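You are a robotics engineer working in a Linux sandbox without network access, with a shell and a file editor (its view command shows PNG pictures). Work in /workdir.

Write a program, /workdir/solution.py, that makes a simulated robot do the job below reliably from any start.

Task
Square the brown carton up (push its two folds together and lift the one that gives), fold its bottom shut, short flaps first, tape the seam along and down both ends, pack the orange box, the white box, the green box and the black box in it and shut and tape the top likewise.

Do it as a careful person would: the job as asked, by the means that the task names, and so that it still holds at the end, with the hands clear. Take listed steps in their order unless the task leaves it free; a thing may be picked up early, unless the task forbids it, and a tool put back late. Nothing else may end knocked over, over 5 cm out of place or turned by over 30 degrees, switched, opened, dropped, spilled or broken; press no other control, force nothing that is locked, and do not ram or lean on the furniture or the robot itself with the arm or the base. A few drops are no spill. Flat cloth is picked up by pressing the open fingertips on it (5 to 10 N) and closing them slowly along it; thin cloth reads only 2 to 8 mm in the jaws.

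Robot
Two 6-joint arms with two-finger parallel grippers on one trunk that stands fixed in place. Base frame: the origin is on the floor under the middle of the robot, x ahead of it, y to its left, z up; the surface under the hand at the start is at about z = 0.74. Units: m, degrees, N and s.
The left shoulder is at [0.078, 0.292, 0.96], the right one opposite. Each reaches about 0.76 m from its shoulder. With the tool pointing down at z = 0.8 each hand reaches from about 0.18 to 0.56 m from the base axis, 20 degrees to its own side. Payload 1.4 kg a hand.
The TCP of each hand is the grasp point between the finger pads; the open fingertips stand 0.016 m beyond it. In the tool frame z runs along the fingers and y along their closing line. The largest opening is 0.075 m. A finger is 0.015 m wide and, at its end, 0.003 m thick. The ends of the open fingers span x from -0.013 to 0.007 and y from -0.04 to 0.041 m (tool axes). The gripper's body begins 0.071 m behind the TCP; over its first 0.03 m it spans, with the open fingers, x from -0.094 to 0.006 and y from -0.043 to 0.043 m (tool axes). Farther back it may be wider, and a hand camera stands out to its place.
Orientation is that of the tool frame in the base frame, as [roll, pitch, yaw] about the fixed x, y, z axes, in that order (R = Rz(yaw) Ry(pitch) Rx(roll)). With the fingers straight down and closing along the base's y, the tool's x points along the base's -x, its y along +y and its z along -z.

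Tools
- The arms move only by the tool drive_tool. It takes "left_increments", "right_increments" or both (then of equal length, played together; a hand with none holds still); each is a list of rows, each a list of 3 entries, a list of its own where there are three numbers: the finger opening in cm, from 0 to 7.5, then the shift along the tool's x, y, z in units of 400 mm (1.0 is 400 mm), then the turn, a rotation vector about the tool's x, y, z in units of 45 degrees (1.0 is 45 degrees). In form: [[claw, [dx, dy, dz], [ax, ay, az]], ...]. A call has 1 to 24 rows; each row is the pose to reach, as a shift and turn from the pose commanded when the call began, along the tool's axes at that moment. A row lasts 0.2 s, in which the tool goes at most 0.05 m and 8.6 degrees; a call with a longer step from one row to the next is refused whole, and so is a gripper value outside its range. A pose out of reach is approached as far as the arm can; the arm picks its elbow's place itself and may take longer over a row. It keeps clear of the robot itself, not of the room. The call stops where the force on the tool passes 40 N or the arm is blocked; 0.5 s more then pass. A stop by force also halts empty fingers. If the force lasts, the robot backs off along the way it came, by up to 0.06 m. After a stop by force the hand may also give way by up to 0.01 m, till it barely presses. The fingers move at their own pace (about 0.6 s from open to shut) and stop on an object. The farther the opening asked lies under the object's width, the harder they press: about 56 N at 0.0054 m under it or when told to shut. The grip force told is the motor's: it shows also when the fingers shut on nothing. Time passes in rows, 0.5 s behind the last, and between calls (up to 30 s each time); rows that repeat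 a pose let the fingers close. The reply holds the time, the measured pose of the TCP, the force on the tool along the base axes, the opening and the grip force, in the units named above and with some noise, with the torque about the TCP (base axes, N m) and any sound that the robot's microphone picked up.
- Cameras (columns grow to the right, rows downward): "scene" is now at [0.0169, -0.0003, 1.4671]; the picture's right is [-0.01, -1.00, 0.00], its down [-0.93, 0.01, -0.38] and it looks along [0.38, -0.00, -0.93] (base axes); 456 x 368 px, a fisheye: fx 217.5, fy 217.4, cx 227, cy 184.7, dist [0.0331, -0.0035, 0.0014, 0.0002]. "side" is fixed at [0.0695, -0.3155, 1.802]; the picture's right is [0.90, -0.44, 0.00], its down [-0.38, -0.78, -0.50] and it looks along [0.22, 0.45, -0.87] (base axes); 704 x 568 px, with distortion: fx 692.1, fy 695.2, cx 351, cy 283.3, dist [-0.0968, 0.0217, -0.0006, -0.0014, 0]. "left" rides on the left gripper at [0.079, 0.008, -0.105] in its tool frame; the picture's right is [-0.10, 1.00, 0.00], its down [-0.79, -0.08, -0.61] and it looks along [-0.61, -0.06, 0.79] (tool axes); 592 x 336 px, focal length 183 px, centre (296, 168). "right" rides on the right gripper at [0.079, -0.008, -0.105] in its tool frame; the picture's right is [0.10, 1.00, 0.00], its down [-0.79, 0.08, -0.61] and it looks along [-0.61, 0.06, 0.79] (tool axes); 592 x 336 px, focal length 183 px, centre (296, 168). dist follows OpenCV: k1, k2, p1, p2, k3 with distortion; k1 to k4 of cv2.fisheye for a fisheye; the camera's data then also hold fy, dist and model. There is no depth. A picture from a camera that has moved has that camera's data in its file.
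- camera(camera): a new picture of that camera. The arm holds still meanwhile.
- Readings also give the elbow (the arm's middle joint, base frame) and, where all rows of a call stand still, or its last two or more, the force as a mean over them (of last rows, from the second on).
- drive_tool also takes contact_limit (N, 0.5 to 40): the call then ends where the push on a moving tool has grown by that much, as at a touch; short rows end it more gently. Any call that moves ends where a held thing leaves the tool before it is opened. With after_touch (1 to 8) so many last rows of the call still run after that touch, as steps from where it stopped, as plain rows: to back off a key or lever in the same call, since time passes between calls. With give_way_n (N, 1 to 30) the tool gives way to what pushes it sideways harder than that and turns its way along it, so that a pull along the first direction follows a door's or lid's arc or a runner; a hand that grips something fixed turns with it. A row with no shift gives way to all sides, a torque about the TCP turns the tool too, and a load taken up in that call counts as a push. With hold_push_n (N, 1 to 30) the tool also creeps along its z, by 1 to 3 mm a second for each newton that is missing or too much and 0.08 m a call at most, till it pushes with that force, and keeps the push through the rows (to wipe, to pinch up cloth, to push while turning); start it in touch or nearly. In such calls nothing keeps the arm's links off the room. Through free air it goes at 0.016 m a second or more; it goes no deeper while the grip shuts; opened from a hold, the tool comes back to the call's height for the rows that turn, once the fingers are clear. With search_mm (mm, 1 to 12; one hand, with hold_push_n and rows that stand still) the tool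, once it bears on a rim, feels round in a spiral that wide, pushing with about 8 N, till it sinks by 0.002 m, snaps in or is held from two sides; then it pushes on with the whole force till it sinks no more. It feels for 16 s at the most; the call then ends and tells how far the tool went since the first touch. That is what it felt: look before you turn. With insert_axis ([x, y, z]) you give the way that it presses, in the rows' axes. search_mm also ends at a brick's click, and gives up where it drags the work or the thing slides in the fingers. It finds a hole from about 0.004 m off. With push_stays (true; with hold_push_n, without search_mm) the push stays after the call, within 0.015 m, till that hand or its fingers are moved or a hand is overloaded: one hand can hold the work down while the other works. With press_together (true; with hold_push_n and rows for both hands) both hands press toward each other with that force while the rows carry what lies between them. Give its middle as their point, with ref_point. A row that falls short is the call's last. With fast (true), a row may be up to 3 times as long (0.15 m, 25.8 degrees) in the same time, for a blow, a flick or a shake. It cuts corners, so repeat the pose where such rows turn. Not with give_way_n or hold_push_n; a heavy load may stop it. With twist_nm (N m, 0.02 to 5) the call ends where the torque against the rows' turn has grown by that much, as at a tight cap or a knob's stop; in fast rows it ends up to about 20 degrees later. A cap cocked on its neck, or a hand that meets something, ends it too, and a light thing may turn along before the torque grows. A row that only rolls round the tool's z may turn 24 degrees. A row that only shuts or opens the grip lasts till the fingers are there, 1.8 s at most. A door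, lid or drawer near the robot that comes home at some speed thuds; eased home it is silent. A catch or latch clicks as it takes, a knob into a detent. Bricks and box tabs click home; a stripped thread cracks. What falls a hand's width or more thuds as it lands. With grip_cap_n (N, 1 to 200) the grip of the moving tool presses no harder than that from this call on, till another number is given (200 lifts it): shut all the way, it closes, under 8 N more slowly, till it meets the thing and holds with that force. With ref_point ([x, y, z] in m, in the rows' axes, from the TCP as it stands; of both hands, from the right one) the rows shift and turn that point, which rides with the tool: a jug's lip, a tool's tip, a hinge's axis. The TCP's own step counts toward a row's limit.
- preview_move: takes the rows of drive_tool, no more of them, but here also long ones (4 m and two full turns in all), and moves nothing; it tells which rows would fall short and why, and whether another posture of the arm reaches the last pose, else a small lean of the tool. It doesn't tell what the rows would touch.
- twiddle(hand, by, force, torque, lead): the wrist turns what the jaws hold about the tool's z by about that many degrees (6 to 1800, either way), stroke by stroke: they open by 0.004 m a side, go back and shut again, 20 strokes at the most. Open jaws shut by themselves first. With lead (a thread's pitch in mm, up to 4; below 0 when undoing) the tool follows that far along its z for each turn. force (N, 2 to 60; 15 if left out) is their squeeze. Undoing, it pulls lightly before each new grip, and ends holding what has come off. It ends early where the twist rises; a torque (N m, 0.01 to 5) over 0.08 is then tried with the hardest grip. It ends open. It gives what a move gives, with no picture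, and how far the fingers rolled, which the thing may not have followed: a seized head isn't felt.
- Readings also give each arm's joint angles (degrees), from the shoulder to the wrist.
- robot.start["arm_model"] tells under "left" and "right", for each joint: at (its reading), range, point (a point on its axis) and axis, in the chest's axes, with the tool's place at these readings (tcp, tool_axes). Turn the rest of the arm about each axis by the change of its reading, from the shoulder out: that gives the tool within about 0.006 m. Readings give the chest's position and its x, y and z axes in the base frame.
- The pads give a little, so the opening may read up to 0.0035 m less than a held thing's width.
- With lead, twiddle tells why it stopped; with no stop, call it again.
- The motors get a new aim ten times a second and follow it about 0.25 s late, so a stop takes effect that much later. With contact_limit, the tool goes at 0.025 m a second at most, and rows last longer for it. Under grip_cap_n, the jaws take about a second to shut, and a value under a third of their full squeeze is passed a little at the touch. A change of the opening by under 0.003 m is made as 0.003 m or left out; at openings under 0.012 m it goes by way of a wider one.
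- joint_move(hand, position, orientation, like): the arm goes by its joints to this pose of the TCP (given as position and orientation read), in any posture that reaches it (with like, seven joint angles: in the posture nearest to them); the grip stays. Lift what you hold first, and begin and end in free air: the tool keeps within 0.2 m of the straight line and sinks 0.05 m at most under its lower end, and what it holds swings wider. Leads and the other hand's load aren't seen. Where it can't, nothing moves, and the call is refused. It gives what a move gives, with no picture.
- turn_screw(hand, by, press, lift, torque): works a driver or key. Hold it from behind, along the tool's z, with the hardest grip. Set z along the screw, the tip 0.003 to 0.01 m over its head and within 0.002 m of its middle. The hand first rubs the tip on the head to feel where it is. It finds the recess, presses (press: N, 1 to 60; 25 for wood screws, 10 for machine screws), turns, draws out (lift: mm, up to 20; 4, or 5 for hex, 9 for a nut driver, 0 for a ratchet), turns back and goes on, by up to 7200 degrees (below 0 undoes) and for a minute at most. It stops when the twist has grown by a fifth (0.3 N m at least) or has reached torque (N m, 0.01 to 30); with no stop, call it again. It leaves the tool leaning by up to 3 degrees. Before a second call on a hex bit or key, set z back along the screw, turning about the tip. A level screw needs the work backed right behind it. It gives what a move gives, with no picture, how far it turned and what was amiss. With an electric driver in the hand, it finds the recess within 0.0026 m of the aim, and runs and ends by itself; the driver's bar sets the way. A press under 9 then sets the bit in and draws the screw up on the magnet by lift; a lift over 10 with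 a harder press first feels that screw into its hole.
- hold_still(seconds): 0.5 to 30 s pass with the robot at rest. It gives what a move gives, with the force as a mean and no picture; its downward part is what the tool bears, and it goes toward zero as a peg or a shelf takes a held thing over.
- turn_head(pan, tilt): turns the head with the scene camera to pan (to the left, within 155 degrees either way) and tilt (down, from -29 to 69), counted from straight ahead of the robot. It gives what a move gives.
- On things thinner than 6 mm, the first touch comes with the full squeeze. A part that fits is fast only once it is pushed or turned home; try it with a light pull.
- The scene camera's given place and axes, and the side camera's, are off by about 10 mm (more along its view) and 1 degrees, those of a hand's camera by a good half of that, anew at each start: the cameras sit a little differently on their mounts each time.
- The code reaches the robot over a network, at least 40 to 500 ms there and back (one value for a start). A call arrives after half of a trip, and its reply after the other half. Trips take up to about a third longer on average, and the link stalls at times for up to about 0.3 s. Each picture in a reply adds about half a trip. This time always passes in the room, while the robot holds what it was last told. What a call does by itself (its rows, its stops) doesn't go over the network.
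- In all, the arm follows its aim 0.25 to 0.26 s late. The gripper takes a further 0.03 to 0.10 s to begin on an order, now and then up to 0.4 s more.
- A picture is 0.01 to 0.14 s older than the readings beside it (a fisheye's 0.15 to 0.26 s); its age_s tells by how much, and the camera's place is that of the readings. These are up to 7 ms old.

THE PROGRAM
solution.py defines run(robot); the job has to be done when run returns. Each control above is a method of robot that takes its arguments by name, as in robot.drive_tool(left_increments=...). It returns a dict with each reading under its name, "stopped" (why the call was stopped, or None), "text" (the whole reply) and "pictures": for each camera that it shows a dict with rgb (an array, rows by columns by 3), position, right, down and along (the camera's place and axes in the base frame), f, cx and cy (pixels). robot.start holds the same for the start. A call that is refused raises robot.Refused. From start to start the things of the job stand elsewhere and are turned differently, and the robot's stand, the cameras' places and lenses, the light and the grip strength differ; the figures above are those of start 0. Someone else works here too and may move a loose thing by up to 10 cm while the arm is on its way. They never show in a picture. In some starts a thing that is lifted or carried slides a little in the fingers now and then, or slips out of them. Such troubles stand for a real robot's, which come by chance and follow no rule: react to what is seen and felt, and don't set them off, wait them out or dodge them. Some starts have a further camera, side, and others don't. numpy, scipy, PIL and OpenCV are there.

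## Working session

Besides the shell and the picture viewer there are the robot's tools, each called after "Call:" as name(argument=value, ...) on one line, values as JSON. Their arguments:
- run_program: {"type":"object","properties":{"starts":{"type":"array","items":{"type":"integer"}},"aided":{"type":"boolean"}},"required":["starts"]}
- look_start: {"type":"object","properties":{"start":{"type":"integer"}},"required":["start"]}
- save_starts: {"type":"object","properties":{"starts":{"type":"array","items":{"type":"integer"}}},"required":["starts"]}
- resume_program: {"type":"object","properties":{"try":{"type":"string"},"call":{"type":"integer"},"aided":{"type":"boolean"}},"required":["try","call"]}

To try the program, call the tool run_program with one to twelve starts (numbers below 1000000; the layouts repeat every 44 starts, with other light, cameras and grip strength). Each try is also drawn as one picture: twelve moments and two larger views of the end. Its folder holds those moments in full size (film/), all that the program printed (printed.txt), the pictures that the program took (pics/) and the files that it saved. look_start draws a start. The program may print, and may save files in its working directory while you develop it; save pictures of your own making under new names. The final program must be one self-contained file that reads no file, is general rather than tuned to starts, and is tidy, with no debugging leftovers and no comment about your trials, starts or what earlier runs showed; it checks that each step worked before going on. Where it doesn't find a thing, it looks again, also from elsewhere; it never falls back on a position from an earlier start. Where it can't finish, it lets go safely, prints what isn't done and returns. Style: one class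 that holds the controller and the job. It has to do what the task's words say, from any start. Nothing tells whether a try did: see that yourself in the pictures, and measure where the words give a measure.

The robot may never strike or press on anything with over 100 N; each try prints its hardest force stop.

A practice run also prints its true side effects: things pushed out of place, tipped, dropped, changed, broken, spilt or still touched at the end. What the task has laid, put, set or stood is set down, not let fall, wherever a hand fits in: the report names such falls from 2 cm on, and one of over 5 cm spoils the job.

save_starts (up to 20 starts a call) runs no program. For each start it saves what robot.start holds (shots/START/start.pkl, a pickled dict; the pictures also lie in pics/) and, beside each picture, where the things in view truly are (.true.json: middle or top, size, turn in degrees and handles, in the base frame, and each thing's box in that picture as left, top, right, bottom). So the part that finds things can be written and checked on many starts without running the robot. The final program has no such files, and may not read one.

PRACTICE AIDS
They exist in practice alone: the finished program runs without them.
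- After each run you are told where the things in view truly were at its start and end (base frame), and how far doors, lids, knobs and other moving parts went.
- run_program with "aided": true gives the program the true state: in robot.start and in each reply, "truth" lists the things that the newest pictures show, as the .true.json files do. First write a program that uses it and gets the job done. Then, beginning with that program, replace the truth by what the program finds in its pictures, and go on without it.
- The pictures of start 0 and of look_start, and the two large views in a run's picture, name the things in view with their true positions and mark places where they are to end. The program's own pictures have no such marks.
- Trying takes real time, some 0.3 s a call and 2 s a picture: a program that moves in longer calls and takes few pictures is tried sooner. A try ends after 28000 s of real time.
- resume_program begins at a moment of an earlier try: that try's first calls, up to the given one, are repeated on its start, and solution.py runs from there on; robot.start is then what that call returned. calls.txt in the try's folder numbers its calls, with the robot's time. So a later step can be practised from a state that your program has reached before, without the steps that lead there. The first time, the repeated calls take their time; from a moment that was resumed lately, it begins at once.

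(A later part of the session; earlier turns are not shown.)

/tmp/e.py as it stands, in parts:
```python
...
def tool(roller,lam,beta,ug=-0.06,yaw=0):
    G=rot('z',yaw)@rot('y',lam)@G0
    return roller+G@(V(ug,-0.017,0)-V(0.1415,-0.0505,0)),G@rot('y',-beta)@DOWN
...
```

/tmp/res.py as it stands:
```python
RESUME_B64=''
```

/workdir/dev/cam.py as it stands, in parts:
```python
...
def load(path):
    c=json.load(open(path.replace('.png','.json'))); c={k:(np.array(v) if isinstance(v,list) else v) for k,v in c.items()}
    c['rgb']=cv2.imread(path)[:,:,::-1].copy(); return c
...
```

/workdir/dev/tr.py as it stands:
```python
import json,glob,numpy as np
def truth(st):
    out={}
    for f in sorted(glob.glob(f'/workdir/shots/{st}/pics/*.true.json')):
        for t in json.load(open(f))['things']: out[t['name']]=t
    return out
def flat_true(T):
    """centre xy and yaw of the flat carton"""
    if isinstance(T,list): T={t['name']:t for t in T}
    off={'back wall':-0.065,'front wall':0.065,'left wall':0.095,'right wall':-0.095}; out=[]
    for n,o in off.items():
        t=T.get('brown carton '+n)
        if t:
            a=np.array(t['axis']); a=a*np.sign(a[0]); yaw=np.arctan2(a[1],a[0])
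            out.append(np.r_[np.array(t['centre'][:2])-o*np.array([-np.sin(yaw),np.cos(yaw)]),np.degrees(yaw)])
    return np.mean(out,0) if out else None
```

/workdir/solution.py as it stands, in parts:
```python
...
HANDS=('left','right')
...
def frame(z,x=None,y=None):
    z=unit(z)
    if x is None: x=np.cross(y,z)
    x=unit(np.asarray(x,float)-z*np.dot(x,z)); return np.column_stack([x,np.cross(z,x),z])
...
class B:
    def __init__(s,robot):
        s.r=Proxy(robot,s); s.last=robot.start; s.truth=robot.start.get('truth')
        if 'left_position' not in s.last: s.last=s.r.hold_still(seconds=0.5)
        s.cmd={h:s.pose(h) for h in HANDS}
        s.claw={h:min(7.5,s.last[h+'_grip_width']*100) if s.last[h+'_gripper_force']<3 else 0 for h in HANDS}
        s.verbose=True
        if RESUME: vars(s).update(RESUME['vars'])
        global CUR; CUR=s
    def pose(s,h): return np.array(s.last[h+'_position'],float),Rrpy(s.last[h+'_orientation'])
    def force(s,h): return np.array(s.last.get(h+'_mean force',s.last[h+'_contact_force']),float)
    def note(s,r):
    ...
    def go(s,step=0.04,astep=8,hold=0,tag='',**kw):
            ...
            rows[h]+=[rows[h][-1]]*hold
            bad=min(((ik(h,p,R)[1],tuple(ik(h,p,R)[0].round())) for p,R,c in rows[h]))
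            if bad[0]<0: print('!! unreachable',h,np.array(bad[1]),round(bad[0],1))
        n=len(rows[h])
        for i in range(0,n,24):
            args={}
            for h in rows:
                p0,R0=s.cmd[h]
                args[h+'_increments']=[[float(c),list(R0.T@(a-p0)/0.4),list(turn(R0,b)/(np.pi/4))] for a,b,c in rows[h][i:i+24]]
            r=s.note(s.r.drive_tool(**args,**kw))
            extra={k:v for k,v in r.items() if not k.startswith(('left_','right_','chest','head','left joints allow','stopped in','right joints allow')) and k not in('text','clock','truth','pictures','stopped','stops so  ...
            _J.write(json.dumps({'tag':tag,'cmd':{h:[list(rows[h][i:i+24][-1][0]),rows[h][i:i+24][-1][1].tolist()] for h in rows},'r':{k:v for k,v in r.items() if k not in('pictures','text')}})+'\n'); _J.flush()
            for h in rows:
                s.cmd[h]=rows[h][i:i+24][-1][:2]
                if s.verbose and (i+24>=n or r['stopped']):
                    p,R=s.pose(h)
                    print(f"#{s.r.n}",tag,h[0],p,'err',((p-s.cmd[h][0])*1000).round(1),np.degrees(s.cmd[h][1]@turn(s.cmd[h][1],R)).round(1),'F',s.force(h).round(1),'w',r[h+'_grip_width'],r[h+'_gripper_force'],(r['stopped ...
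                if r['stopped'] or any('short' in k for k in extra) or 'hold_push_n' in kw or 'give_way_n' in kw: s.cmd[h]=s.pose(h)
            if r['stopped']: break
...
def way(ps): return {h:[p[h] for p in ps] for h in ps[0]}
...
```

```bash
mkdir -p /workdir/src; cd /workdir; cat > src/a_geo.py <<'E'
"""Makes up a flat carton, tapes its bottom, packs four boxes and shuts and tapes its top.

Lengths are in metres and angles in degrees. A pose is a pair (position, rotation matrix) in the
base frame. A solid is the array of corners of a convex body.
"""
import itertools

import cv2
import numpy as np
from scipy.ndimage import gaussian_filter1d
from scipy.spatial.transform import Rotation

LEFT, RIGHT = HANDS = ('left', 'right')
SIDE = {LEFT: 1, RIGHT: -1}
X, Y, Z = np.eye(3)
DOWN = np.diag([-1.0, 1.0, -1.0])
TABLE = 0.74

# The arms: joint ranges, link lengths, and how far each joint yields (degrees per N m).
RANGES = np.array([[-148, 173], [-88, 118], [2, 175], [-88, 88], [2, 178], [-118, 118]], float)
SHOULDER, UPPER_ARM, WRIST = 0.02, 0.264, 0.0741
FOREARM = np.array([-0.06, 0, 0.245])
TOOL = np.array([0.044, 0, 0.1663])
YIELD = np.array([0.17, 0.17, 0.17, 5.05, 5.05, 5.05])
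TIP = np.array([-0.002, 0, 0.016])
OPEN = 7.5

# The carton's inside, the half heights of its walls, its flaps and its card; the boxes.
LENGTH, WIDTH, FLAP, CARD = 0.19, 0.13, 0.065, 0.004
HINGES = (0.0465, 0.042, 0.0465, 0.042)
BOX = np.array([0.072, 0.048, 0.034])

# For each colour: the range of log(r/g), of log(g/b) and of the brightest channel, and the mix of
# channels that sets it off best from the bench.
COLOURS = {
    'brown': ((0.06, 0.36), (0.13, 0.55), (45, 255), (1, 0, -1)),
    'orange': ((0.38, 1.2), (0.25, 1.6), (80, 255), (1, 0, -1)),
    'green': ((-2.0, -0.25), (0.15, 1.0), (40, 255), (0, 1, -1)),
    'white': ((-0.1, 0.1), (-0.12, 0.12), (175, 255), (1, 0, 0)),
    'black': ((-0.2, 0.15), (-0.25, 0.15), (0, 105), (0, 0, -1)),
    'red': ((0.6, 3.0), (-0.3, 0.25), (70, 255), (1, -0.5, -0.5)),
}


class Failure(RuntimeError):
    """A step of the job that could not be done."""


def vec(*values):
    return np.array(values, float)


def unit(v):
    return v / np.linalg.norm(v)


def rot(axis, degrees):
    x, y, z = axis
    cross = np.array([[0, -z, y], [z, 0, -x], [-y, x, 0]])
    angle = np.radians(degrees)
    return np.eye(3) + np.sin(angle) * cross + (1 - np.cos(angle)) * cross @ cross


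def turned(rotation_vector):
    return Rotation.from_rotvec(rotation_vector, degrees=True).as_matrix()


def turn_between(start, end):
    """The rotation vector from one orientation to another, in the axes of the first."""
    return Rotation.from_matrix(start.T @ end).as_rotvec(degrees=True)


def bearing(v):
    return np.degrees(np.arctan2(v[1], v[0]))


def wrap(angle, period):
    return (angle + period / 2) % period - period / 2


def facing(hand, lean=0, tilt=0, yaw=0, roll=0):
    """Fingers down, rolled, leant with the tips inward, tilted with the tips ahead, then yawed."""
    side = SIDE[hand]
    return rot(Z, yaw) @ rot(Y, -tilt) @ rot(X, -side * lean) @ rot(Z, side * roll) @ DOWN


def tip_at(point, axes):
    """The pose that has the fingertips at a point."""
    return point - axes @ TIP, axes


def arm_base(hand):
    return vec(0.06, 0.3 * SIDE[hand], 0.96)


def links(hand, q):
    """The shoulder, elbow, two wrist points and TCP at some joint angles, and the tool's axes."""
    side = SIDE[hand]
    steps = ((rot(Z, -side * q[0]), SHOULDER * X), (rot(Y, q[1]), UPPER_ARM * Z), (rot(Y, q[2]), FOREARM),
             (rot(Y, q[3]), WRIST * Z), (rot(X, side * (90 - q[4])) @ rot(Z, -side * q[5]), TOOL))
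    points, axes = [arm_base(hand)], np.eye(3)
    for joint, link in steps:
        axes = axes @ joint
        points.append(points[-1] + axes @ link)
    return points[1:], axes


def forward(hand, q):
    points, axes = links(hand, q)
    return points[-1], axes


def inverse(hand, position, axes):
    """The joint angles for a pose, and the reach (in mm) that the arm has left there."""
    side = SIDE[hand]
    wrist = position - axes @ TOOL - arm_base(hand)
    heading = bearing(wrist)
    local = rot(Z, -heading) @ axes
    pitch = (np.arctan2(local[0, 2], local[2, 2]) + 0.4 * np.pi) % (2 * np.pi) - 0.4 * np.pi
    out = np.hypot(*wrist[:2]) - SHOULDER - WRIST * np.sin(pitch)
    up = wrist[2] - WRIST * np.cos(pitch)
    forearm, span = np.linalg.norm(FOREARM), np.hypot(out, up)
    bend = np.arccos(np.clip((span ** 2 - UPPER_ARM ** 2 - forearm ** 2) / (2 * UPPER_ARM * forearm), -1, 1))
    shoulder = np.arctan2(out, up) - np.arctan2(forearm * np.sin(bend), UPPER_ARM + forearm * np.cos(bend))
    elbow = bend + np.arctan2(-FOREARM[0], FOREARM[2])
    q = np.degrees([0, shoulder, elbow, pitch - shoulder - elbow,
                    np.pi / 2 + side * np.arcsin(np.clip(local[1, 2], -1, 1)),
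                    -side * np.arctan2(local[1, 0], local[1, 1])])
    q[0] = -side * heading
    return q, (UPPER_ARM + forearm - span) * 1000


def arm_with_errors(hand, q, errors):
    """The tool's pose on an arm whose joints' zeros (six errors) and mounting (three) are off."""
    position, axes = forward(hand, q + errors[:6])
    return position + errors[6:9], axes


def block(low, high):
    return np.array(list(itertools.product(*zip(low, high))), float)


def placed(solid, position, axes):
    return solid @ axes.T + position


def hand_solids(opening):
    """Fingers, body, wrist and camera in the tool frame, at an opening in metres."""
    finger = vec((0.006, 0, 0.016), (-0.009, 0, 0.016), (0.006, 0.003, 0.016), (-0.009, 0.003, 0.016),
                 (0.006, 0, -0.065), (0.006, 0.024, -0.055), (-0.094, 0, -0.047), (-0.094, 0, -0.065),
                 (-0.094, 0.012, -0.055), (-0.05, 0.024, -0.05)) + opening / 2 * Y
    return [finger, finger * (1, -1, 1), block((-0.094, -0.05, -0.09), (0.006, 0.05, -0.064)),
            block((-0.078, -0.034, -0.2), (-0.01, 0.034, -0.09)), block((0.058, -0.028, -0.13), (0.1, 0.028, -0.088))]


def carton_solids(centre, axes, fold=90, upper=(0, 0, 0, 0), lower=(0, 0, 0, 0)):
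    """The carton's four walls, each followed by its flaps toward +z and -z, folded in by the given angles.

    In the carton's frame x runs along the long walls and z along the tube. The walls face -y, +x, +y and -x.
    """
    across = rot(Z, fold) @ X
    corner = -(LENGTH * X + WIDTH * across) / 2
    solids = []
    for i, along in enumerate((X, across, -X, -across)):
        span, out = (LENGTH, WIDTH)[i % 2], np.cross(along, Z)
        solids.append(placed(block((0, 0, -HINGES[i]), (span, CARD, HINGES[i])), corner, np.c_[along, out, Z]))
        for end, angle in ((1, upper[i]), (-1, lower[i])):
            flap_axes = rot(along, -end * angle) @ np.c_[along, out, end * Z]
            solids.append(placed(block((0.002, -CARD / 2, 0), (span - 0.002, CARD / 2, FLAP)),
                                 corner + out * CARD / 2 + end * HINGES[i] * Z, flap_axes))
        corner = corner + span * along
    return [placed(solid, centre, axes) for solid in solids]


def flat_solids(x, y, yaw):
    return carton_solids(vec(x, y, TABLE + 0.0062), rot(Z, yaw) @ np.c_[-Y, Z, -X], fold=2)


def box_solid(centre, yaw):
    return placed(block(-BOX / 2, BOX / 2), centre, rot(Z, yaw))


def project(view, points):
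    """Where points of the base frame lie in a picture."""
    local = (points - view['position']) @ view['axes']
    if view.get('model') == 'fisheye':
        radius = np.hypot(local[..., 0], local[..., 1]) + 1e-9
        angle = np.arctan2(radius, local[..., 2])
        scale = angle * np.polyval([*view['dist'][::-1], 1], angle ** 2) / radius
    else:
        scale = 1 / np.maximum(local[..., 2], 0.004)
    return local[..., :2] * scale[..., None] * (view['f'], view.get('fy', view['f'])) + (view['cx'], view['cy'])


def sample(image, pixels):
    pixels = pixels.astype(np.float32)
    return cv2.remap(image, pixels[..., 0], pixels[..., 1], cv2.INTER_LINEAR)


def is_colour(rgb, colour):
    logs = np.log(rgb + 3.0)
    values = (logs[..., 0] - logs[..., 1], logs[..., 1] - logs[..., 2], rgb.max(-1))
    return np.all([(low <= value) & (value <= high) for value, (low, high) in zip(values, COLOURS[colour])], axis=0)


def shadow(view, solids):
    """The mask of the pixels that solids cover."""
    mask = np.zeros(view['rgb'].shape[:2], np.uint8)
    for solid in solids:
        if ((solid - view['position']) @ view['axes'][:, 2]).max() > 0.01:
            hull = cv2.convexHull(np.rint(project(view, solid) * 16).astype(np.int32))
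            cv2.fillConvexPoly(mask, hull, 255, shift=4)
    return mask


def outline(view, solids, spacing=4):
    """Points on the unhidden silhouette of solids, as weights on their corners, and the outward normals."""
    corners = np.concatenate(solids)
    weights, tangents, first = [], [], 0
    for solid in solids:
        pixels = project(view, solid).astype(np.float32)
        hull = cv2.convexHull(pixels, returnPoints=False).ravel()
        for i, j in zip(hull, np.roll(hull, -1)):
            count = int(min(np.linalg.norm(pixels[j] - pixels[i]) / spacing, 40))
            for share in (np.arange(count) + 1) / (count + 1):
                weights.append(np.zeros(len(corners)))
                weights[-1][[first + i, first + j]] = 1 - share, share
                tangents.append(solid[j] - solid[i])
        first += len(solid)
    weights, tangents = np.reshape(weights, (-1, len(corners))), np.reshape(tangents, (-1, 3))
    pixels = project(view, weights @ corners)
    normals = (project(view, weights @ corners + 0.01 * tangents) - pixels)[:, ::-1] * (1, -1)
    normals /= np.linalg.norm(normals, axis=1, keepdims=True)
    if not len(pixels):
        return weights, normals
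    probes = pixels[:, None] + normals[:, None] * vec(-3, 2, 4)[:, None]
    keep = ~sample(shadow(view, solids), probes)[:, 1:].__gt__(127).any(1) & sample(view['clear'], probes).all(1)
    return weights[keep], normals[keep]


def find_edges(view, pixels, normals, colour, reach):
    """How far along each normal a region of some colour ends; NaN where it doesn't within reach."""
    steps = np.arange(-reach - 4, reach + 4.1, 0.5)
    probes = pixels[:, None] + normals[:, None] * steps[:, None]
    strips = sample(view['rgb'], probes)
    fall = -gaussian_filter1d(strips @ COLOURS[colour][3], 1.6, axis=1, order=1)
    inside = is_colour(strips, colour)
    clear = sample(view['clear'], probes) > 0
    ends = (np.roll(inside, 4, 1) | np.roll(inside, 7, 1)) & ~np.roll(inside, -7, 1) & np.roll(clear, -4, 1)
    peaks = (fall >= np.roll(fall, 1, 1)) & (fall >= np.roll(fall, -1, 1)) & (fall > 2.5) & (np.abs(steps) <= reach)
    score = fall * (ends & peaks) / (1 + (steps / reach) ** 2)
    rows, best = np.arange(len(pixels)), score.argmax(1)
    before, at, after = (fall[rows, best + k] for k in (-1, 0, 1))
    offsets = steps[best] + 0.25 * (after - before) / np.maximum(2 * at - before - after, 1e-6)
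    return np.where(score[rows, best] > 0, offsets, np.nan)


def fit_outline(build, start, spread, colour, reaches, extra=lambda x: ()):
    """Fits the parameters of build(x) -> (solids, views) so that the silhouettes lie on the pictures' edges.

    Spread is how far each parameter may be off its start; extra(x) gives further, weighted residuals.
    Returns the parameters and, for each view, its number of silhouette points and of those on an edge.
    """
    start, spread = np.asarray(start, float), np.asarray(spread, float)
    change = np.zeros(len(start))
    for reach in reaches:
        solids, views = build(start + change * spread)
        marks, counts = [], []
        for view in views:
            weights, normals = outline(view, solids)
            pixels = project(view, weights @ np.concatenate(solids))
            offsets = find_edges(view, pixels, normals, colour, reach) if len(pixels) else np.zeros(0)
            found = ~np.isnan(offsets)
            marks.append((weights[found], normals[found], (pixels + normals * offsets[:, None])[found]))
            counts.append((len(offsets), np.sum(np.abs(offsets[found]) < 1.2)))

        def misses(change):
            x = start + change * spread
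            solids, views = build(x)
            corners = np.concatenate(solids)
            return np.concatenate([np.sum((project(view, weights @ corners) - edges) * normals, axis=1)
                                   for view, (weights, normals, edges) in zip(views, marks)] + [extra(x)])

        miss = misses(change)
        slopes = np.array([(misses(change + 0.01 * e) - miss) / 0.01 for e in np.eye(len(start))]).T
        step, edge_count = np.zeros(len(start)), sum(len(mark[0]) for mark in marks)
        for tolerance in np.geomspace(reach, max(0.5, reach / 8), 5):
            trust = 0.5 / (1 + ((miss + slopes @ step) / tolerance) ** 2)
            trust[edge_count:] = 1
            step = -np.linalg.solve(slopes.T * trust @ slopes + np.eye(len(start)), slopes.T * trust @ miss + change)
        change += step
    return start + change * spread, np.array(counts)


def top_view(view, height, cell=0.003):
    """A picture redrawn on a level plane: its pixels, which of them are unhidden, and their places."""
    xs, ys = np.meshgrid(np.arange(0.05, 0.85, cell), np.arange(-0.65, 0.65, cell), indexing='ij')
    places = np.dstack([xs, ys, np.full_like(xs, height)])
    pixels = project(view, places)
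    return sample(view['rgb'], pixels), sample(view['clear'], pixels) > 0, places


def best_rectangle(votes, places, size, yaws):
    """The (x, y, yaw) of the rectangle with the most votes inside and the fewest around, and its score."""
    cell = places[1, 0, 0] - places[0, 0, 0]
    half = int(np.hypot(*size) / 2 / cell) + 6
    grid = np.dstack([*np.mgrid[-half:half + 1, -half:half + 1], np.zeros((2 * half + 1,) * 2)]) * cell
    found = []
    for yaw in yaws:
        beyond = (np.abs(grid @ rot(Z, yaw))[..., :2] - np.divide(size, 2)).max(-1)
        kernel = (beyond < 0) - 0.7 * ((beyond > cell) & (beyond < 4 * cell))
        scores = cv2.filter2D(votes.astype(np.float32), -1, kernel / np.sum(beyond < 0), borderType=cv2.BORDER_CONSTANT)
        best = np.unravel_index(scores.argmax(), scores.shape)
        found.append((scores[best], *places[best][:2], yaw))
    score, *pose = max(found)
    return vec(*pose), score


E
sed -i 's/keep = ~sample(shadow(view, solids), probes)\[:, 1:\].__gt__(127).any(1) & sample/keep = (sample(shadow(view, solids), probes)[:, 1:] < 128).all(1) \& sample/' src/a_geo.py
cat > src/b_core.py <<'E'
class CartonPacker:
    """The controller and the job."""

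    PARKED = vec(-65, -10, 105, 70, 90, 0)
    REST_POSTURE = vec(0, 20, 100, 60, 90, 0)
    # Where a well-mounted hand camera shows the ends of the open fingers.
    TIP_PIXELS = {LEFT: ((245, 151), (356, 140)), RIGHT: ((236, 141), (345, 151))}

    def __init__(self, robot):
        self.robot = robot
        self.reading = robot.start
        self.arm_errors = {hand: np.zeros(9) for hand in HANDS}
        self.mount_errors = {camera: np.zeros(6) for camera in (*HANDS, 'scene')}
        self.command = {hand: self.read_pose(hand) for hand in HANDS}
        self.claw = {hand: OPEN for hand in HANDS}

    # ---- Readings and motion. Poses are true ones: the arms' errors are taken out on the way. ----

    def read_pose(self, hand):
        return (np.array(self.reading[hand + '_position'], float),
                Rotation.from_euler('xyz', self.reading[hand + '_orientation'], degrees=True).as_matrix())

    def read_joints(self, hand):
        return inverse(hand, *self.read_pose(hand))[0]

    def true_pose(self, hand, q):
        return arm_with_errors(hand, q, self.arm_errors[hand])

    def pose(self, hand):
        return self.true_pose(hand, self.read_joints(hand))

    def aim(self, hand):
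        """The pose that a hand was last told to take."""
        return self.true_pose(hand, inverse(hand, *self.command[hand])[0])

    def tip(self, hand):
        position, axes = self.pose(hand)
        return position + axes @ TIP

    def force(self, hand):
        return np.array(self.reading.get(hand + '_mean force', self.reading[hand + '_contact_force']), float)

    def opening(self, hand):
        return self.reading[hand + '_grip_width']

    def joints_for(self, hand, pose):
        """The joint readings at a pose, and the margin to the end of the arm's reach (negative beyond it)."""
        errors = self.arm_errors[hand]
        q, reach = inverse(hand, pose[0] - errors[6:], pose[1])
        q = q - errors[:6]
        return q, min(reach, *(q - RANGES[:, 0]), *(RANGES[:, 1] - q))

    def pushing(self, hand, pose, force, point=TIP):
        """The aim that leaves the soft arm at a pose while it exerts a force at a point of the tool."""
        def place(q):
            position, axes = self.true_pose(hand, q)
            return position + axes @ point
        q = self.joints_for(hand, pose)[0]
        torques = [(place(q + 0.01 * e) - place(q)) @ force / np.radians(0.01) for e in np.eye(6)]
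        return self.true_pose(hand, q + YIELD * torques)

    def move(self, left=(), right=(), step=0.04, hold=0, **options):
        """Leads the hands together through poses, each with an optional finger opening in cm as third entry.

        A row covers at most step metres; hold repeats the last row. Returns why the robot stopped, if it did.
        """
        ways = {hand: way if isinstance(way, list) else [way] for hand, way in zip(HANDS, (left, right)) if way}
        here = {hand: self.aim(hand) for hand in ways}
        rows = {hand: [] for hand in ways}
        for i in range(max(map(len, ways.values()))):
            goals = {hand: way[min(i, len(way) - 1)] for hand, way in ways.items()}
            turns = {hand: turn_between(here[hand][1], goals[hand][1]) for hand in ways}
            count = int(max(max(np.linalg.norm(goals[hand][0] - here[hand][0]) / step,
                                np.linalg.norm(turns[hand]) / 7.5) for hand in ways) - 1e-3) + 1
            for hand, (position, _, *claw) in goals.items():
                self.claw[hand] = claw[0] if claw else self.claw[hand]
                for share in np.arange(1, count + 1) / count:
                    pose = (here[hand][0] + (position - here[hand][0]) * share,
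                            here[hand][1] @ turned(turns[hand] * share))
                    rows[hand].append((self.joints_for(hand, pose)[0], self.claw[hand]))
                here[hand] = goals[hand]
        return self.play({hand: rows[hand] + rows[hand][-1:] * hold for hand in rows}, **options)

    def swing(self, left=None, right=None, hold=0):
        """Takes the hands through free air to poses, with all joints turning evenly."""
        goals = {hand: self.joints_for(hand, goal)[0] for hand, goal in zip(HANDS, (left, right)) if goal}
        starts = {hand: inverse(hand, *self.command[hand])[0] for hand in goals}
        shares = [0.5 - 0.5 * np.cos(angle) for angle in np.linspace(0, np.pi, 7)[1:]]
        for hand, goal in zip(HANDS, (left, right)):
            if goal and len(goal) > 2:
                self.claw[hand] = goal[2]
        rows = {hand: [(starts[hand] + (goals[hand] - starts[hand]) * share, self.claw[hand])
                       for share in shares + [1] * hold] for hand in goals}
        if self.play(rows):
            raise Failure('an arm met something on its way')

    def play(self, rows, **options):
        """Drives rows of (joint readings, finger opening), with rows put in between where a step is too long."""
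        here = {hand: inverse(hand, *self.command[hand])[0] for hand in rows}
        poses = {hand: [] for hand in rows}
        for row in zip(*rows.values()):
            goals = {hand: np.clip(q, RANGES[:, 0] + 1, RANGES[:, 1] - 1) for hand, (q, _) in zip(rows, row)}
            for count in itertools.count(1):
                parts = {hand: [forward(hand, q) for q in np.linspace(here[hand], goals[hand], count + 1)]
                         for hand in rows}
                if all(np.linalg.norm(b[0] - a[0]) < 0.048 and np.linalg.norm(turn_between(a[1], b[1])) < 8.4
                       for part in parts.values() for a, b in zip(part, part[1:])):
                    break
            for hand, (_, claw) in zip(rows, row):
                poses[hand] += [(*pose, claw) for pose in parts[hand][1:]]
            here = goals
        for first in range(0, max(map(len, poses.values())), 24):
            increments = {}
            for hand in rows:
                origin, axes = self.command[hand]
                increments[hand + '_increments'] = [
                    [float(claw), list((position - origin) @ axes / 0.4), list(turn_between(axes, goal) / 45)]
                    for position, goal, claw in poses[hand][first:first + 24]]
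                self.command[hand] = poses[hand][first:first + 24][-1][:2]
            self.reading = self.robot.drive_tool(**increments, **options)
            if self.reading['stopped'] or any('short' in key for key in self.reading):
                self.command.update({hand: self.read_pose(hand) for hand in rows})
            if self.reading['stopped']:
                return self.reading['stopped']
        return None

    def settle(self, left=None, right=None, tolerance=0.0012, tries=3):
        """Brings the hands to poses in free air, making up for what the joints' friction leaves short."""
        goals = {hand: goal for hand, goal in zip(HANDS, (left, right)) if goal}
        self.move(hold=1, **goals)
        for _ in range(tries):
            rows = {}
            for hand, goal in goals.items():
                if np.linalg.norm(self.pose(hand)[0] - goal[0]) > tolerance:
                    short = self.joints_for(hand, goal)[0] - self.read_joints(hand)
                    rows[hand] = [(inverse(hand, *self.command[hand])[0] + 0.8 * short, self.claw[hand])] * 2
            if rows:
                self.play(rows)

    def shifted(self, hand, offset, *claw):
        position, axes = self.aim(hand)
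        return (position + offset, axes, *claw)

    def grip(self, hand, claw, rows=4, **options):
        self.move(**{hand: self.shifted(hand, 0 * Z, claw)}, hold=rows - 1, **options)

    def wait(self, seconds):
        self.reading = self.robot.hold_still(seconds=seconds)

    def park(self, *hands):
        """Swings hands out to the sides, where they hide nothing from the head."""
        self.swing(**{hand: self.true_pose(hand, self.PARKED) for hand in hands})

    # ---- Pictures ----

    def robot_solids(self):
        solids = []
        for hand in HANDS:
            points = links(hand, self.read_joints(hand))[0]
            joints = [block(point - 0.045, point + 0.045) for point in points[:4]]
            solids += [np.concatenate(pair) for pair in zip(joints, joints[1:])]
            solids += [placed(solid, *self.pose(hand)) for solid in hand_solids(self.opening(hand))]
        return solids

    def corrected(self, view, arm_errors, mount_errors):
        """A view with its camera moved from where it was reported to where the errors put it."""
        position, axes = view['reported']
        if view['camera'] in HANDS:
            read, read_axes = forward(view['camera'], view['joints'])
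            true, true_axes = arm_with_errors(view['camera'], view['joints'], arm_errors)
            position, axes = true + true_axes @ read_axes.T @ (position - read), true_axes @ read_axes.T @ axes
        return dict(view, position=position + axes @ mount_errors[:3], axes=axes @ turned(mount_errors[3:]))

    def look(self, camera):
        """A new picture, with its camera's true pose and the mask of what the robot doesn't hide."""
        view = dict(self.robot.camera(camera=camera)['pictures'][camera], camera=camera)
        axes = Rotation.from_matrix(np.c_[view['right'], view['down'], view['along']]).as_matrix()
        view.update(rgb=view['rgb'].astype(np.float32), reported=(np.array(view['position'], float), axes),
                    joints=self.read_joints(camera) if camera in HANDS else None)
        view = self.corrected(view, self.arm_errors.get(camera), self.mount_errors[camera])
        solids = self.robot_solids()
        if camera in HANDS:
            own = 8 * HANDS.index(camera)
            solids = solids[own + 3:own + 6] + solids[8 - own:16 - own]
        view['clear'] = 255 - cv2.dilate(shadow(view, solids), np.ones((9, 9), np.uint8))
        return view

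E
cat > src/c_calib.py <<'E'
    # ---- Calibration on the flat carton ----

    def find_flat(self, view):
        """The flat carton's (x, y, yaw) in a picture from the head, or None."""
        rgb, _, places = top_view(view, TABLE + 0.01)
        guess, score = best_rectangle(is_colour(rgb, 'brown'), places, (0.222, 0.32), range(-48, 49, 3))
        if score < 0.6:
            return None
        return fit_outline(lambda x: (flat_solids(*x), [view]), guess, (0.02, 0.02, 5), 'brown', (6, 3, 2))[0]

    def survey(self, hand, centre):
        """Pictures of a spot from one hand, in postures that differ in every joint."""
        views = []
        heading = bearing(centre - arm_base(hand))
        for lean, tilt, roll in ((30, 25, 40), (30, 25, -45), (10, 36, -60), (0, 14, 0), (-12, 25, -20),
                                 (0, 30, 70), (15, 38, 20)):
            axes = facing(hand, lean, tilt, heading, roll)
            position = centre + 0.02 * axes[:, 0]
            pose = position + axes[:, 2] * (0.94 - position[2]) / axes[2, 2], axes
            near_trunk = any(corner[0] < 0.12 and abs(corner[1]) < 0.12
                             for solid in hand_solids(0.075) for corner in placed(solid, *pose))
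            if self.joints_for(hand, pose)[1] > 2 and not near_trunk:
                self.swing(hold=3, **{hand: pose})
                views.append(self.look(hand))
        self.park(hand)
        return views

E
cat > src/z_end.py <<'E'

def run(robot):
    CartonPacker(robot).run()
E
cat > dev/wrap.py <<'E'
# ---- dev wrapper ----
import builtins,pickle,base64,json,time,traceback
np.set_printoptions(precision=4,suppress=True,linewidth=220)
_LOG=open('log.txt','w')
def print(*a): builtins.print(*a,file=_LOG,flush=True)
RESUME=pickle.loads(base64.b64decode(RESUME_B64)) if RESUME_B64 else None
V=vec
class Proxy:
    def __init__(p,robot):
        p.robot=robot; p.n=RESUME['n'] if RESUME else 0; p.f=open('states.pkl','wb'); p.Refused=robot.Refused; p.start=robot.start
        p.truth={}; p.note(robot.start); p.owner=None; p.j=open('calls.jsonl','w')
        if 'left_position' not in p.start: p.start=robot.hold_still(seconds=0.5); p.n+=1; p.note(p.start)
    def note(p,r):
        if r.get('truth'): p.truth={t['name']:t for t in r['truth']}
    def dump(p,step=None):
        pickle.dump({'n':p.n,'step':step,'vars':{k:v for k,v in vars(p.owner).items() if k not in('robot','reading','views')}},p.f); p.f.flush()
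    def __getattr__(p,name):
        def call(**kw):
            p.n+=1
            r=getattr(p.robot,name)(**kw); p.note(r)
            p.j.write(json.dumps({'n':p.n,'name':name,'r':{k:v for k,v in r.items() if k not in('pictures','text')}},default=str)+'\n'); p.j.flush()
            if r.get('stopped'): print('#%d STOPPED'%p.n,r['stopped'][:150])
            for k in r:
                if 'short' in k or 'sound' in k: print('#%d'%p.n,k,str(r[k])[:150])
            return r
        return call
class Dev(CartonPacker):
    def __init__(s,robot):
        super().__init__(Proxy(robot)); s.robot.owner=s; s.views=[]
        if RESUME: vars(s).update(RESUME['vars'])
    def T(s,name): return s.robot.truth.get(name)
    def mark(s,name):
        s.robot.dump(name); print('== MARK',name,'call',s.robot.n,'t=%.0f'%s.reading['clock'])
    def play(s,rows,**kw):
        for h in rows:
            bad=min(min(*(q-RANGES[:,0]),*(RANGES[:,1]-q)) for q,c in rows[h])
            if bad<0: print('!! joint limit',h,round(bad,1),[q.round() for q,c in rows[h] if min(*(q-RANGES[:,0]),*(RANGES[:,1]-q))==bad][0])
        r=super().play(rows,**kw); s.robot.dump(); return r
    def look(s,c):
        v=super().look(c); s.robot.dump()
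        s.views.append(dict(v,rgb=v['rgb'].astype(np.uint8),n=s.robot.n,truth=dict(s.robot.truth))); return v
    def show(s,t='',hands=HANDS):
        c=s.T('brown carton') or {}
        print('#%d'%s.robot.n,t,*[f"{h[0]}{s.tip(h).round(3)} F{s.force(h).round(1)}" for h in hands],' '.join(sorted(f"{x['name'][13:].replace(' flap','').replace(' bottom','B').replace(' top','T')}={x['now']:.0f}" for x in s.robot.truth.values() if 'now' in x and abs(x['now'])>2 and 'left wall' not in x['name'] and 'back wall' not in x['name'])),c.get('centre',''),c.get('yaw',''),c.get('tilt',''))
def run(robot):
    b=Dev(robot)
    try: main(b)
    except BaseException: print(traceback.format_exc())
    finally:
        b.robot.dump('end'); pickle.dump(b.views,open('views.pkl','wb'))
E
cat > dev/mk2.sh <<'E'
#!/bin/bash
# usage: mk2.sh [run call|mark] < body (defines main(b))
cd /workdir
python3 - "$@" > /tmp/res.py <<'P'
import sys,pickle,base64,glob
b=''
if len(sys.argv)>2:
    d=glob.glob(f'/workdir/runs/{int(sys.argv[1]):03d}_*')[0]; f=open(d+'/states.pkl','rb'); got=None
    try:
        while True:
            x=pickle.load(f)
            if str(x['n'])==sys.argv[2] or x['step']==sys.argv[2]: got=x
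    except EOFError: pass
    assert got; b=base64.b64encode(pickle.dumps(got)).decode(); print('resume',d.split('/')[-1],'call',got['n'],file=sys.stderr)
print('RESUME_B64=%r'%b)
P
cat /tmp/res.py src/[a-y]_*.py dev/wrap.py - > solution.py
python3 -m py_compile solution.py
E
chmod +x dev/mk2.sh
cat > dev/off.py <<'E'
# offline: exec the sources
import glob,pickle,sys,json
sys.path.insert(0,'/workdir/dev')
exec(''.join(open(f).read() for f in sorted(glob.glob('/workdir/src/[a-y]_*.py'))))
np.set_printoptions(precision=4,suppress=True,linewidth=220)
from tr import truth,flat_true
def save(p,im): cv2.imwrite(p,np.ascontiguousarray(np.clip(im,0,255).astype(np.uint8)[:,:,::-1]))
class Fake:
    def __init__(s,st): s.start=pickle.load(open(f'/workdir/shots/{st}/start.pkl','rb'))
    def camera(s,camera): return s.start
def rundir(n): return glob.glob(f'/workdir/runs/{int(n):03d}_*')[0]
def views(n):
    vs=pickle.load(open(rundir(n)+'/views.pkl','rb'))
    for v in vs: v['rgb']=v['rgb'].astype(np.float32)
    return vs
def state(n,call=None):
    f=open(rundir(n)+'/states.pkl','rb'); got=None
    try:
        while True:
            x=pickle.load(f)
            if call is None or x['n']==call or x['step']==call: got=x
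    except EOFError: pass
    b=CartonPacker(Fake(int(rundir(n).split('start')[1])%44)); vars(b).update(got['vars']); return b
def draw(view,solids,k=2,colour=None,reach=3):
    im=view['rgb'].copy(); im[view['clear']==0]=im[view['clear']==0]*0.6+(60,0,60)
    im=cv2.resize(im,None,fx=k,fy=k,interpolation=cv2.INTER_CUBIC)
    if solids:
        w,n=outline(view,solids); px=project(view,w@np.concatenate(solids))
        off=find_edges(view,px,n,colour,reach) if colour and len(px) else np.zeros(len(px))
        for p,o in zip(px,off):
            cv2.circle(im,tuple(np.rint(((p+0.5)*k-0.5)*8).astype(int)),8,(255,255,0) if abs(o)<1.2 else (255,0,0),-1,shift=3)
    return im
def tile(ims,c):
    h=max(i.shape[0] for i in ims); w=max(i.shape[1] for i in ims); r=-(-len(ims)//c); W=np.zeros((r*h,c*w,3),np.float32)
    for k,i in enumerate(ims): W[k//c*h:k//c*h+i.shape[0],k%c*w:k%c*w+i.shape[1]]=i
    return W
E
dev/mk2.sh <<'E'
def main(b):
    b.robot.turn_head(pan=0,tilt=65)
    b.park(*HANDS)
    v=b.look('scene'); f=b.find_flat(v); print('flat',f)
    for h in HANDS: print(len(b.survey(h,V(*f[:2],TABLE))))
    b.look('scene'); b.mark('surveyed')
E
python3 - <<'E'
exec(open('dev/off.py').read())
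import time
print(forward(LEFT,CartonPacker.PARKED))
for st in (0,2,7,26):
    b=CartonPacker(Fake(st)); v=b.look('scene'); t=time.time(); f=b.find_flat(v); print(st,f,flat_true(truth(st)),time.time()-t)
ims=[draw(v,flat_solids(*f),2,'brown')]+[draw(b.look(h),flat_solids(*f),1) for h in HANDS]
save('v/a.png',np.hstack([ims[0],np.vstack(ims[1:]+[np.zeros((64,592,3))])]))
E
```

```text
(array([0.1628, 0.5204, 1.0148]), array([[-0.4082, -0.9063,  0.1094],
       [-0.8754,  0.4226,  0.2346],
       [-0.2588,  0.    , -0.9659]]))
0 [0.2771 0.0914 0.1665] [ 0.2634  0.0993 10.4077] 0.23435091972351074
2 [0.3078 0.1353 6.9953] [0.3214 0.1345 6.9112] 0.22628569602966309
7 [ 0.3129  0.0655 11.4258] [ 0.3169  0.0693 10.9722] 0.23019099235534668
26 [0.3726 0.0168 0.6593] [0.3736 0.014  0.5729] 0.22797465324401855
```

View /workdir/v/a.png

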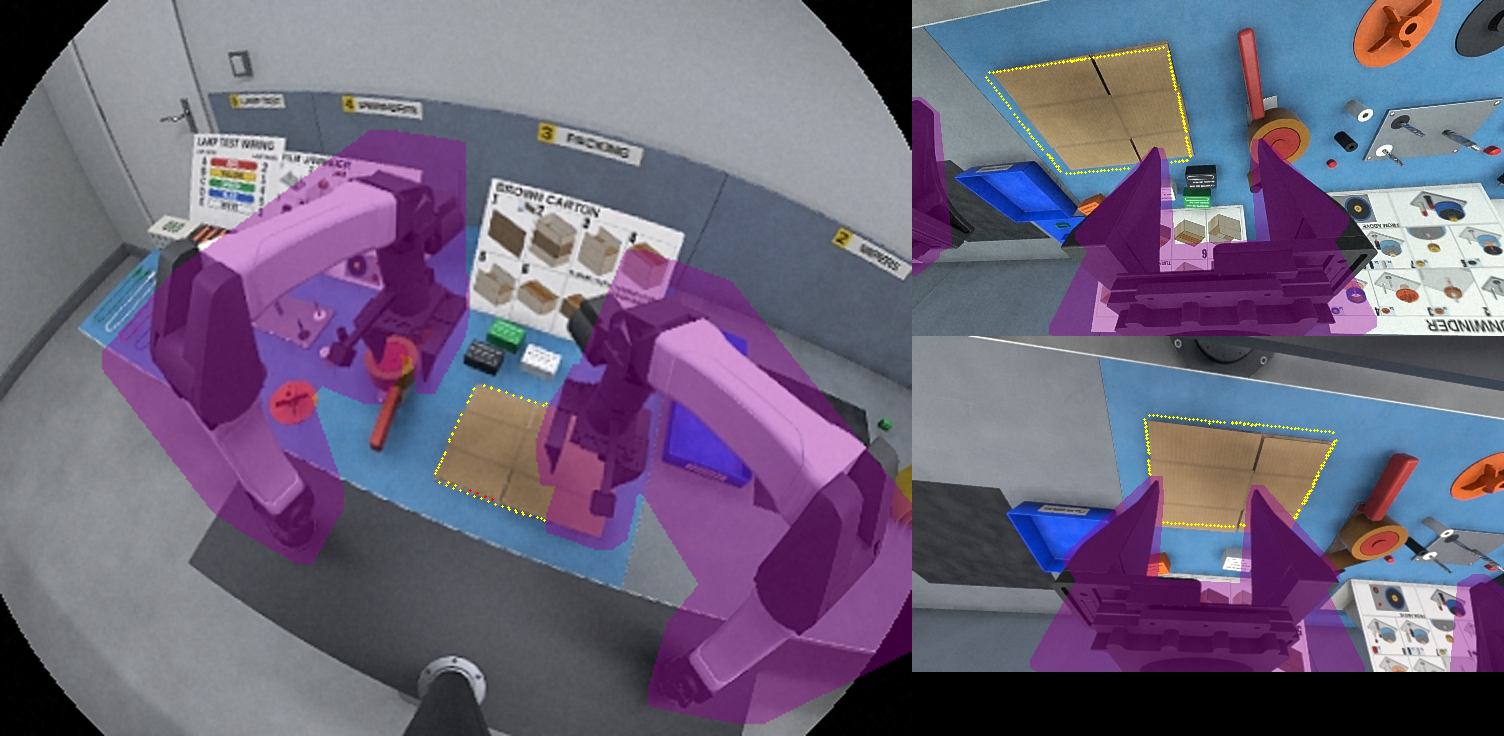

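Call:
run_program(starts=[1,26,0], aided=true)

```text
start 1: the program ran to its end; ended at 48 s after 26 calls; force stops 0; side effects: none; picture: runs/034_start1/film.png
truly, at the start (base frame, m): orange box middle [0.474, -0.158, 0.757], turned 171.0 degrees; brown carton inside top [0.294, 0.043, 0.808], turned -108.0 degrees; white box middle [0.522, -0.072, 0.757], turned 25.0 degrees; green box middle [0.589, 0.079, 0.757], turned -113.0 degrees; black box middle [0.509, 0.188, 0.757], turned -154.0 degrees; brown carton left bottom flap middle [0.269, 0.083, 0.748], turned to 0.0 degrees (shut 90.0, open 0.0); brown carton left wall middle [0.341, 0.06, 0.748], turned to 2.0 degrees (shut 90.0, open 0.0); brown carton front bottom flap middle [0.257, 0.055, 0.742], turned to 0.0 degrees (shut 90.0, open 0.0); brown carton left top flap middle [0.412, 0.037, 0.748], turned to 0.0 degrees (shut 90.0, open 0.0); brown carton front top flap middle [0.407, 0.007, 0.742], turned to 0.0 degrees (shut 90.0, open 0.0); red tape gun middle [0.411, 0.339, 0.769], turned 12.0 degrees; brown carton back bottom flap middle [0.217, -0.069, 0.75], turned to 0.0 degrees (shut 90.0, open 0.0); brown carton back wall middle [0.292, -0.092, 0.75], turned to 178.0 degrees (shut 90.0, open 0.0); brown carton back top flap middle [0.368, -0.116, 0.75], turned to 0.0 degrees (shut 90.0, open 0.0); brown carton right bottom flap middle [0.212, -0.098, 0.744], turned to -0.0 degrees (shut 90.0, open 0.0); brown carton right wall middle [0.283, -0.121, 0.744], turned to 2.0 degrees (shut 90.0, open 0.0)
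truly, at the end (base frame, m): brown carton middle [0.332, 0.031, 0.742], turned -108.0 degrees; orange box middle [0.474, -0.158, 0.757], turned 171.0 degrees; brown carton inside top [0.294, 0.043, 0.808], turned -108.0 degrees; white box middle [0.522, -0.072, 0.757], turned 25.0 degrees; green box middle [0.589, 0.079, 0.757], turned -113.0 degrees; black box middle [0.509, 0.188, 0.757], turned -154.0 degrees; roll hub middle [0.29, 0.505, 0.756], turned -90.0 degrees; clamp disc middle [0.3, 0.645, 0.747], turned -90.0 degrees; white guide roller middle [0.405, 0.485, 0.762], turned -90.0 degrees; black guide roller middle [0.47, 0.485, 0.762], turned -90.0 degrees; red tape gun middle [0.411, 0.339, 0.769], turned 12.0 degrees; guard film roll middle [0.29, 0.785, 0.755], turned -90.0 degrees
truly, parts that move: brown carton left bottom flap turns from 90 (shut) to 0 (open) degrees: 0 at the start, 0 to 0 on the way, 0 at the end; brown carton left wall turns from 90 (shut) to 0 (open) degrees: 2 at the start, 2 to 2 on the way, 2 at the end; brown carton front bottom flap turns from 90 (shut) to 0 (open) degrees: 0 at the start, 0 to 0 on the way, 0 at the end; brown carton left top flap turns from 90 (shut) to 0 (open) degrees: 0 at the start, 0 to 0 on the way, 0 at the end; brown carton front top flap turns from 90 (shut) to 0 (open) degrees: 0 at the start, 0 to 0 on the way, 0 at the end; brown carton back bottom flap turns from 90 (shut) to 0 (open) degrees: 0 at the start, 0 to 0 on the way, 0 at the end; brown carton back wall turns from 90 (shut) to 0 (open) degrees: 178 at the start, 178 to 178 on the way, 178 at the end; brown carton back top flap turns from 90 (shut) to 0 (open) degrees: 0 at the start, 0 to 0 on the way, 0 at the end

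start 26: the program ran to its end; ended at 68 s after 34 calls; force stops 0; side effects: none; picture: runs/034_start26/film.png
truly, at the start (base frame, m): orange box middle [0.62, -0.148, 0.757], turned 109.0 degrees; brown carton inside top [0.333, 0.078, 0.808], turned -89.0 degrees; white box middle [0.574, 0.067, 0.757], turned -93.0 degrees; green box middle [0.615, 0.157, 0.757], turned -96.0 degrees; black box middle [0.54, 0.18, 0.757], turned -93.0 degrees; brown carton back bottom flap middle [0.295, -0.052, 0.75], turned to 0.0 degrees (shut 90.0, open 0.0); brown carton back wall middle [0.374, -0.051, 0.75], turned to 178.0 degrees (shut 90.0, open 0.0); brown carton front bottom flap middle [0.294, 0.078, 0.742], turned to 0.0 degrees (shut 90.0, open 0.0); brown carton left bottom flap middle [0.298, 0.108, 0.748], turned to 0.0 degrees (shut 90.0, open 0.0); red tape gun middle [0.409, 0.329, 0.769], turned 10.0 degrees; brown carton back top flap middle [0.453, -0.051, 0.75], turned to 0.0 degrees (shut 90.0, open 0.0); brown carton left wall middle [0.373, 0.109, 0.748], turned to 2.0 degrees (shut 90.0, open 0.0); brown carton left top flap middle [0.447, 0.109, 0.748], turned to 0.0 degrees (shut 90.0, open 0.0); brown carton front top flap middle [0.452, 0.079, 0.742], turned to 0.0 degrees (shut 90.0, open 0.0); white guide roller middle [0.405, 0.485, 0.762], turned -90.0 degrees; roll hub middle [0.29, 0.505, 0.756], turned -90.0 degrees
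truly, at the end (base frame, m): brown carton middle [0.373, 0.078, 0.742], turned -89.0 degrees; orange box middle [0.62, -0.148, 0.757], turned 109.0 degrees; brown carton inside top [0.333, 0.078, 0.808], turned -89.0 degrees; white box middle [0.574, 0.067, 0.757], turned -93.0 degrees; green box middle [0.615, 0.157, 0.757], turned -96.0 degrees; black box middle [0.54, 0.18, 0.757], turned -93.0 degrees; roll hub middle [0.29, 0.505, 0.756], turned -90.0 degrees; clamp disc middle [0.3, 0.645, 0.747], turned -90.0 degrees; white guide roller middle [0.405, 0.485, 0.762], turned -90.0 degrees; guard film roll middle [0.29, 0.785, 0.755], turned -90.0 degrees; black guide roller middle [0.47, 0.485, 0.762], turned -90.0 degrees; red tape gun middle [0.409, 0.329, 0.769], turned 10.0 degrees
truly, parts that move: brown carton back bottom flap turns from 90 (shut) to 0 (open) degrees: 0 at the start, 0 to 0 on the way, 0 at the end; brown carton back wall turns from 90 (shut) to 0 (open) degrees: 178 at the start, 178 to 178 on the way, 178 at the end; brown carton front bottom flap turns from 90 (shut) to 0 (open) degrees: 0 at the start, 0 to 0 on the way, 0 at the end; brown carton left bottom flap turns from 90 (shut) to 0 (open) degrees: 0 at the start, 0 to 0 on the way, 0 at the end; brown carton back top flap turns from 90 (shut) to 0 (open) degrees: 0 at the start, 0 to 0 on the way, 0 at the end; brown carton left wall turns from 90 (shut) to 0 (open) degrees: 2 at the start, 2 to 2 on the way, 2 at the end; brown carton left top flap turns from 90 (shut) to 0 (open) degrees: 0 at the start, 0 to 0 on the way, 0 at the end; brown carton front top flap turns from 90 (shut) to 0 (open) degrees: 0 at the start, 0 to 0 on the way, 0 at the end

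start 0: the program ran to its end; ended at 52 s after 28 calls; force stops 0; side effects: none; picture: runs/034_start0/film.png
truly, at the start (base frame, m): orange box middle [0.312, -0.105, 0.757], turned -161.0 degrees; brown carton inside top [0.213, 0.156, 0.808], turned -80.0 degrees; white box middle [0.494, 0.079, 0.757], turned -22.0 degrees; green box middle [0.468, -0.028, 0.757], turned 59.0 degrees; black box middle [0.493, 0.218, 0.757], turned -96.0 degrees; brown carton left wall middle [0.247, 0.193, 0.748], turned to 2.0 degrees (shut 90.0, open 0.0); brown carton left top flap middle [0.321, 0.206, 0.748], turned to 0.0 degrees (shut 90.0, open 0.0); brown carton front top flap middle [0.33, 0.177, 0.742], turned to 0.0 degrees (shut 90.0, open 0.0); brown carton left bottom flap middle [0.173, 0.18, 0.748], turned to 0.0 degrees (shut 90.0, open 0.0); brown carton front bottom flap middle [0.175, 0.149, 0.742], turned to 0.0 degrees (shut 90.0, open 0.0); brown carton back wall middle [0.275, 0.035, 0.75], turned to 178.0 degrees (shut 90.0, open 0.0); blue case middle [0.5, -0.272, 0.761], turned -90.0 degrees; brown carton back top flap middle [0.353, 0.049, 0.75], turned to 0.0 degrees (shut 90.0, open 0.0); brown carton back bottom flap middle [0.197, 0.022, 0.75], turned to 0.0 degrees (shut 90.0, open 0.0); brown carton right wall middle [0.28, 0.006, 0.744], turned to 2.0 degrees (shut 90.0, open 0.0); brown carton right top flap middle [0.354, 0.019, 0.744], turned to -0.0 degrees (shut 90.0, open 0.0)
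truly, at the end (base frame, m): orange box middle [0.312, -0.105, 0.757], turned -161.0 degrees; brown carton inside top [0.213, 0.156, 0.808], turned -80.0 degrees; white box middle [0.494, 0.079, 0.757], turned -22.0 degrees; green box middle [0.468, -0.028, 0.757], turned 59.0 degrees; black box middle [0.493, 0.218, 0.757], turned -96.0 degrees; brown carton left bottom flap middle [0.173, 0.18, 0.748], turned to 0.0 degrees (shut 90.0, open 0.0); brown carton left wall middle [0.247, 0.193, 0.748], turned to 2.0 degrees (shut 90.0, open 0.0); brown carton front bottom flap middle [0.175, 0.149, 0.742], turned to 0.0 degrees (shut 90.0, open 0.0); roll hub middle [0.24, 0.555, 0.756], turned -90.0 degrees; brown carton left top flap middle [0.321, 0.206, 0.748], turned to 0.0 degrees (shut 90.0, open 0.0); red tape gun middle [0.367, 0.376, 0.769], turned 1.0 degrees; brown carton front top flap middle [0.33, 0.177, 0.742], turned to 0.0 degrees (shut 90.0, open 0.0); white guide roller middle [0.355, 0.535, 0.762], turned -90.0 degrees; black guide roller middle [0.42, 0.535, 0.762], turned -90.0 degrees; brown carton back bottom flap middle [0.197, 0.022, 0.75], turned to 0.0 degrees (shut 90.0, open 0.0); brown carton back wall middle [0.275, 0.035, 0.75], turned to 178.0 degrees (shut 90.0, open 0.0)
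truly, parts that move: brown carton left wall turns from 90 (shut) to 0 (open) degrees: 2 at the start, 2 to 2 on the way, 2 at the end; brown carton left top flap turns from 90 (shut) to 0 (open) degrees: 0 at the start, 0 to 0 on the way, 0 at the end; brown carton front top flap turns from 90 (shut) to 0 (open) degrees: 0 at the start, 0 to 0 on the way, 0 at the end; brown carton left bottom flap turns from 90 (shut) to 0 (open) degrees: 0 at the start, 0 to 0 on the way, 0 at the end; brown carton front bottom flap turns from 90 (shut) to 0 (open) degrees: 0 at the start, 0 to 0 on the way, 0 at the end; brown carton back wall turns from 90 (shut) to 0 (open) degrees: 178 at the start, 178 to 178 on the way, 178 at the end; brown carton back top flap turns from 90 (shut) to 0 (open) degrees: 0 at the start, 0 to 0 on the way, 0 at the end; brown carton back bottom flap turns from 90 (shut) to 0 (open) degrees: 0 at the start, 0 to 0 on the way, 0 at the end
```

```bash
cd /workdir; sed -i "s|def rundir(n): return glob.glob(f'/workdir/runs/{int(n):03d}_\*')\[0\]|def rundir(n): return glob.glob('/workdir/runs/'+('%03d_start%d'%n if isinstance(n,tuple) else f'{int(n):03d}_*'))[0]|" dev/off.py
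python3 - <<'E'
exec(open('dev/off.py').read())
for st in (1,26,0): print(open(rundir((34,st))+'/log.txt').read(), flat_true(truth(st)))
vs=views((34,26)); f=flat_true(truth(26))
save('v/a.png',tile([draw(v,flat_solids(*f),1)[:336] for v in vs[:12]],3))
E
```

```text
flat [  0.335   -0.0323 -16.3672]
5
5
== MARK surveyed call 26 t=48
 [  0.3119  -0.0303 -17.5256]
flat [0.3729 0.0162 0.3118]
7
7
== MARK surveyed call 34 t=68
 [0.3736 0.014  0.5729]
flat [ 0.2773  0.0909 -0.6442]
6
5
== MARK surveyed call 28 t=51
 [ 0.2634  0.0993 10.4077]
```

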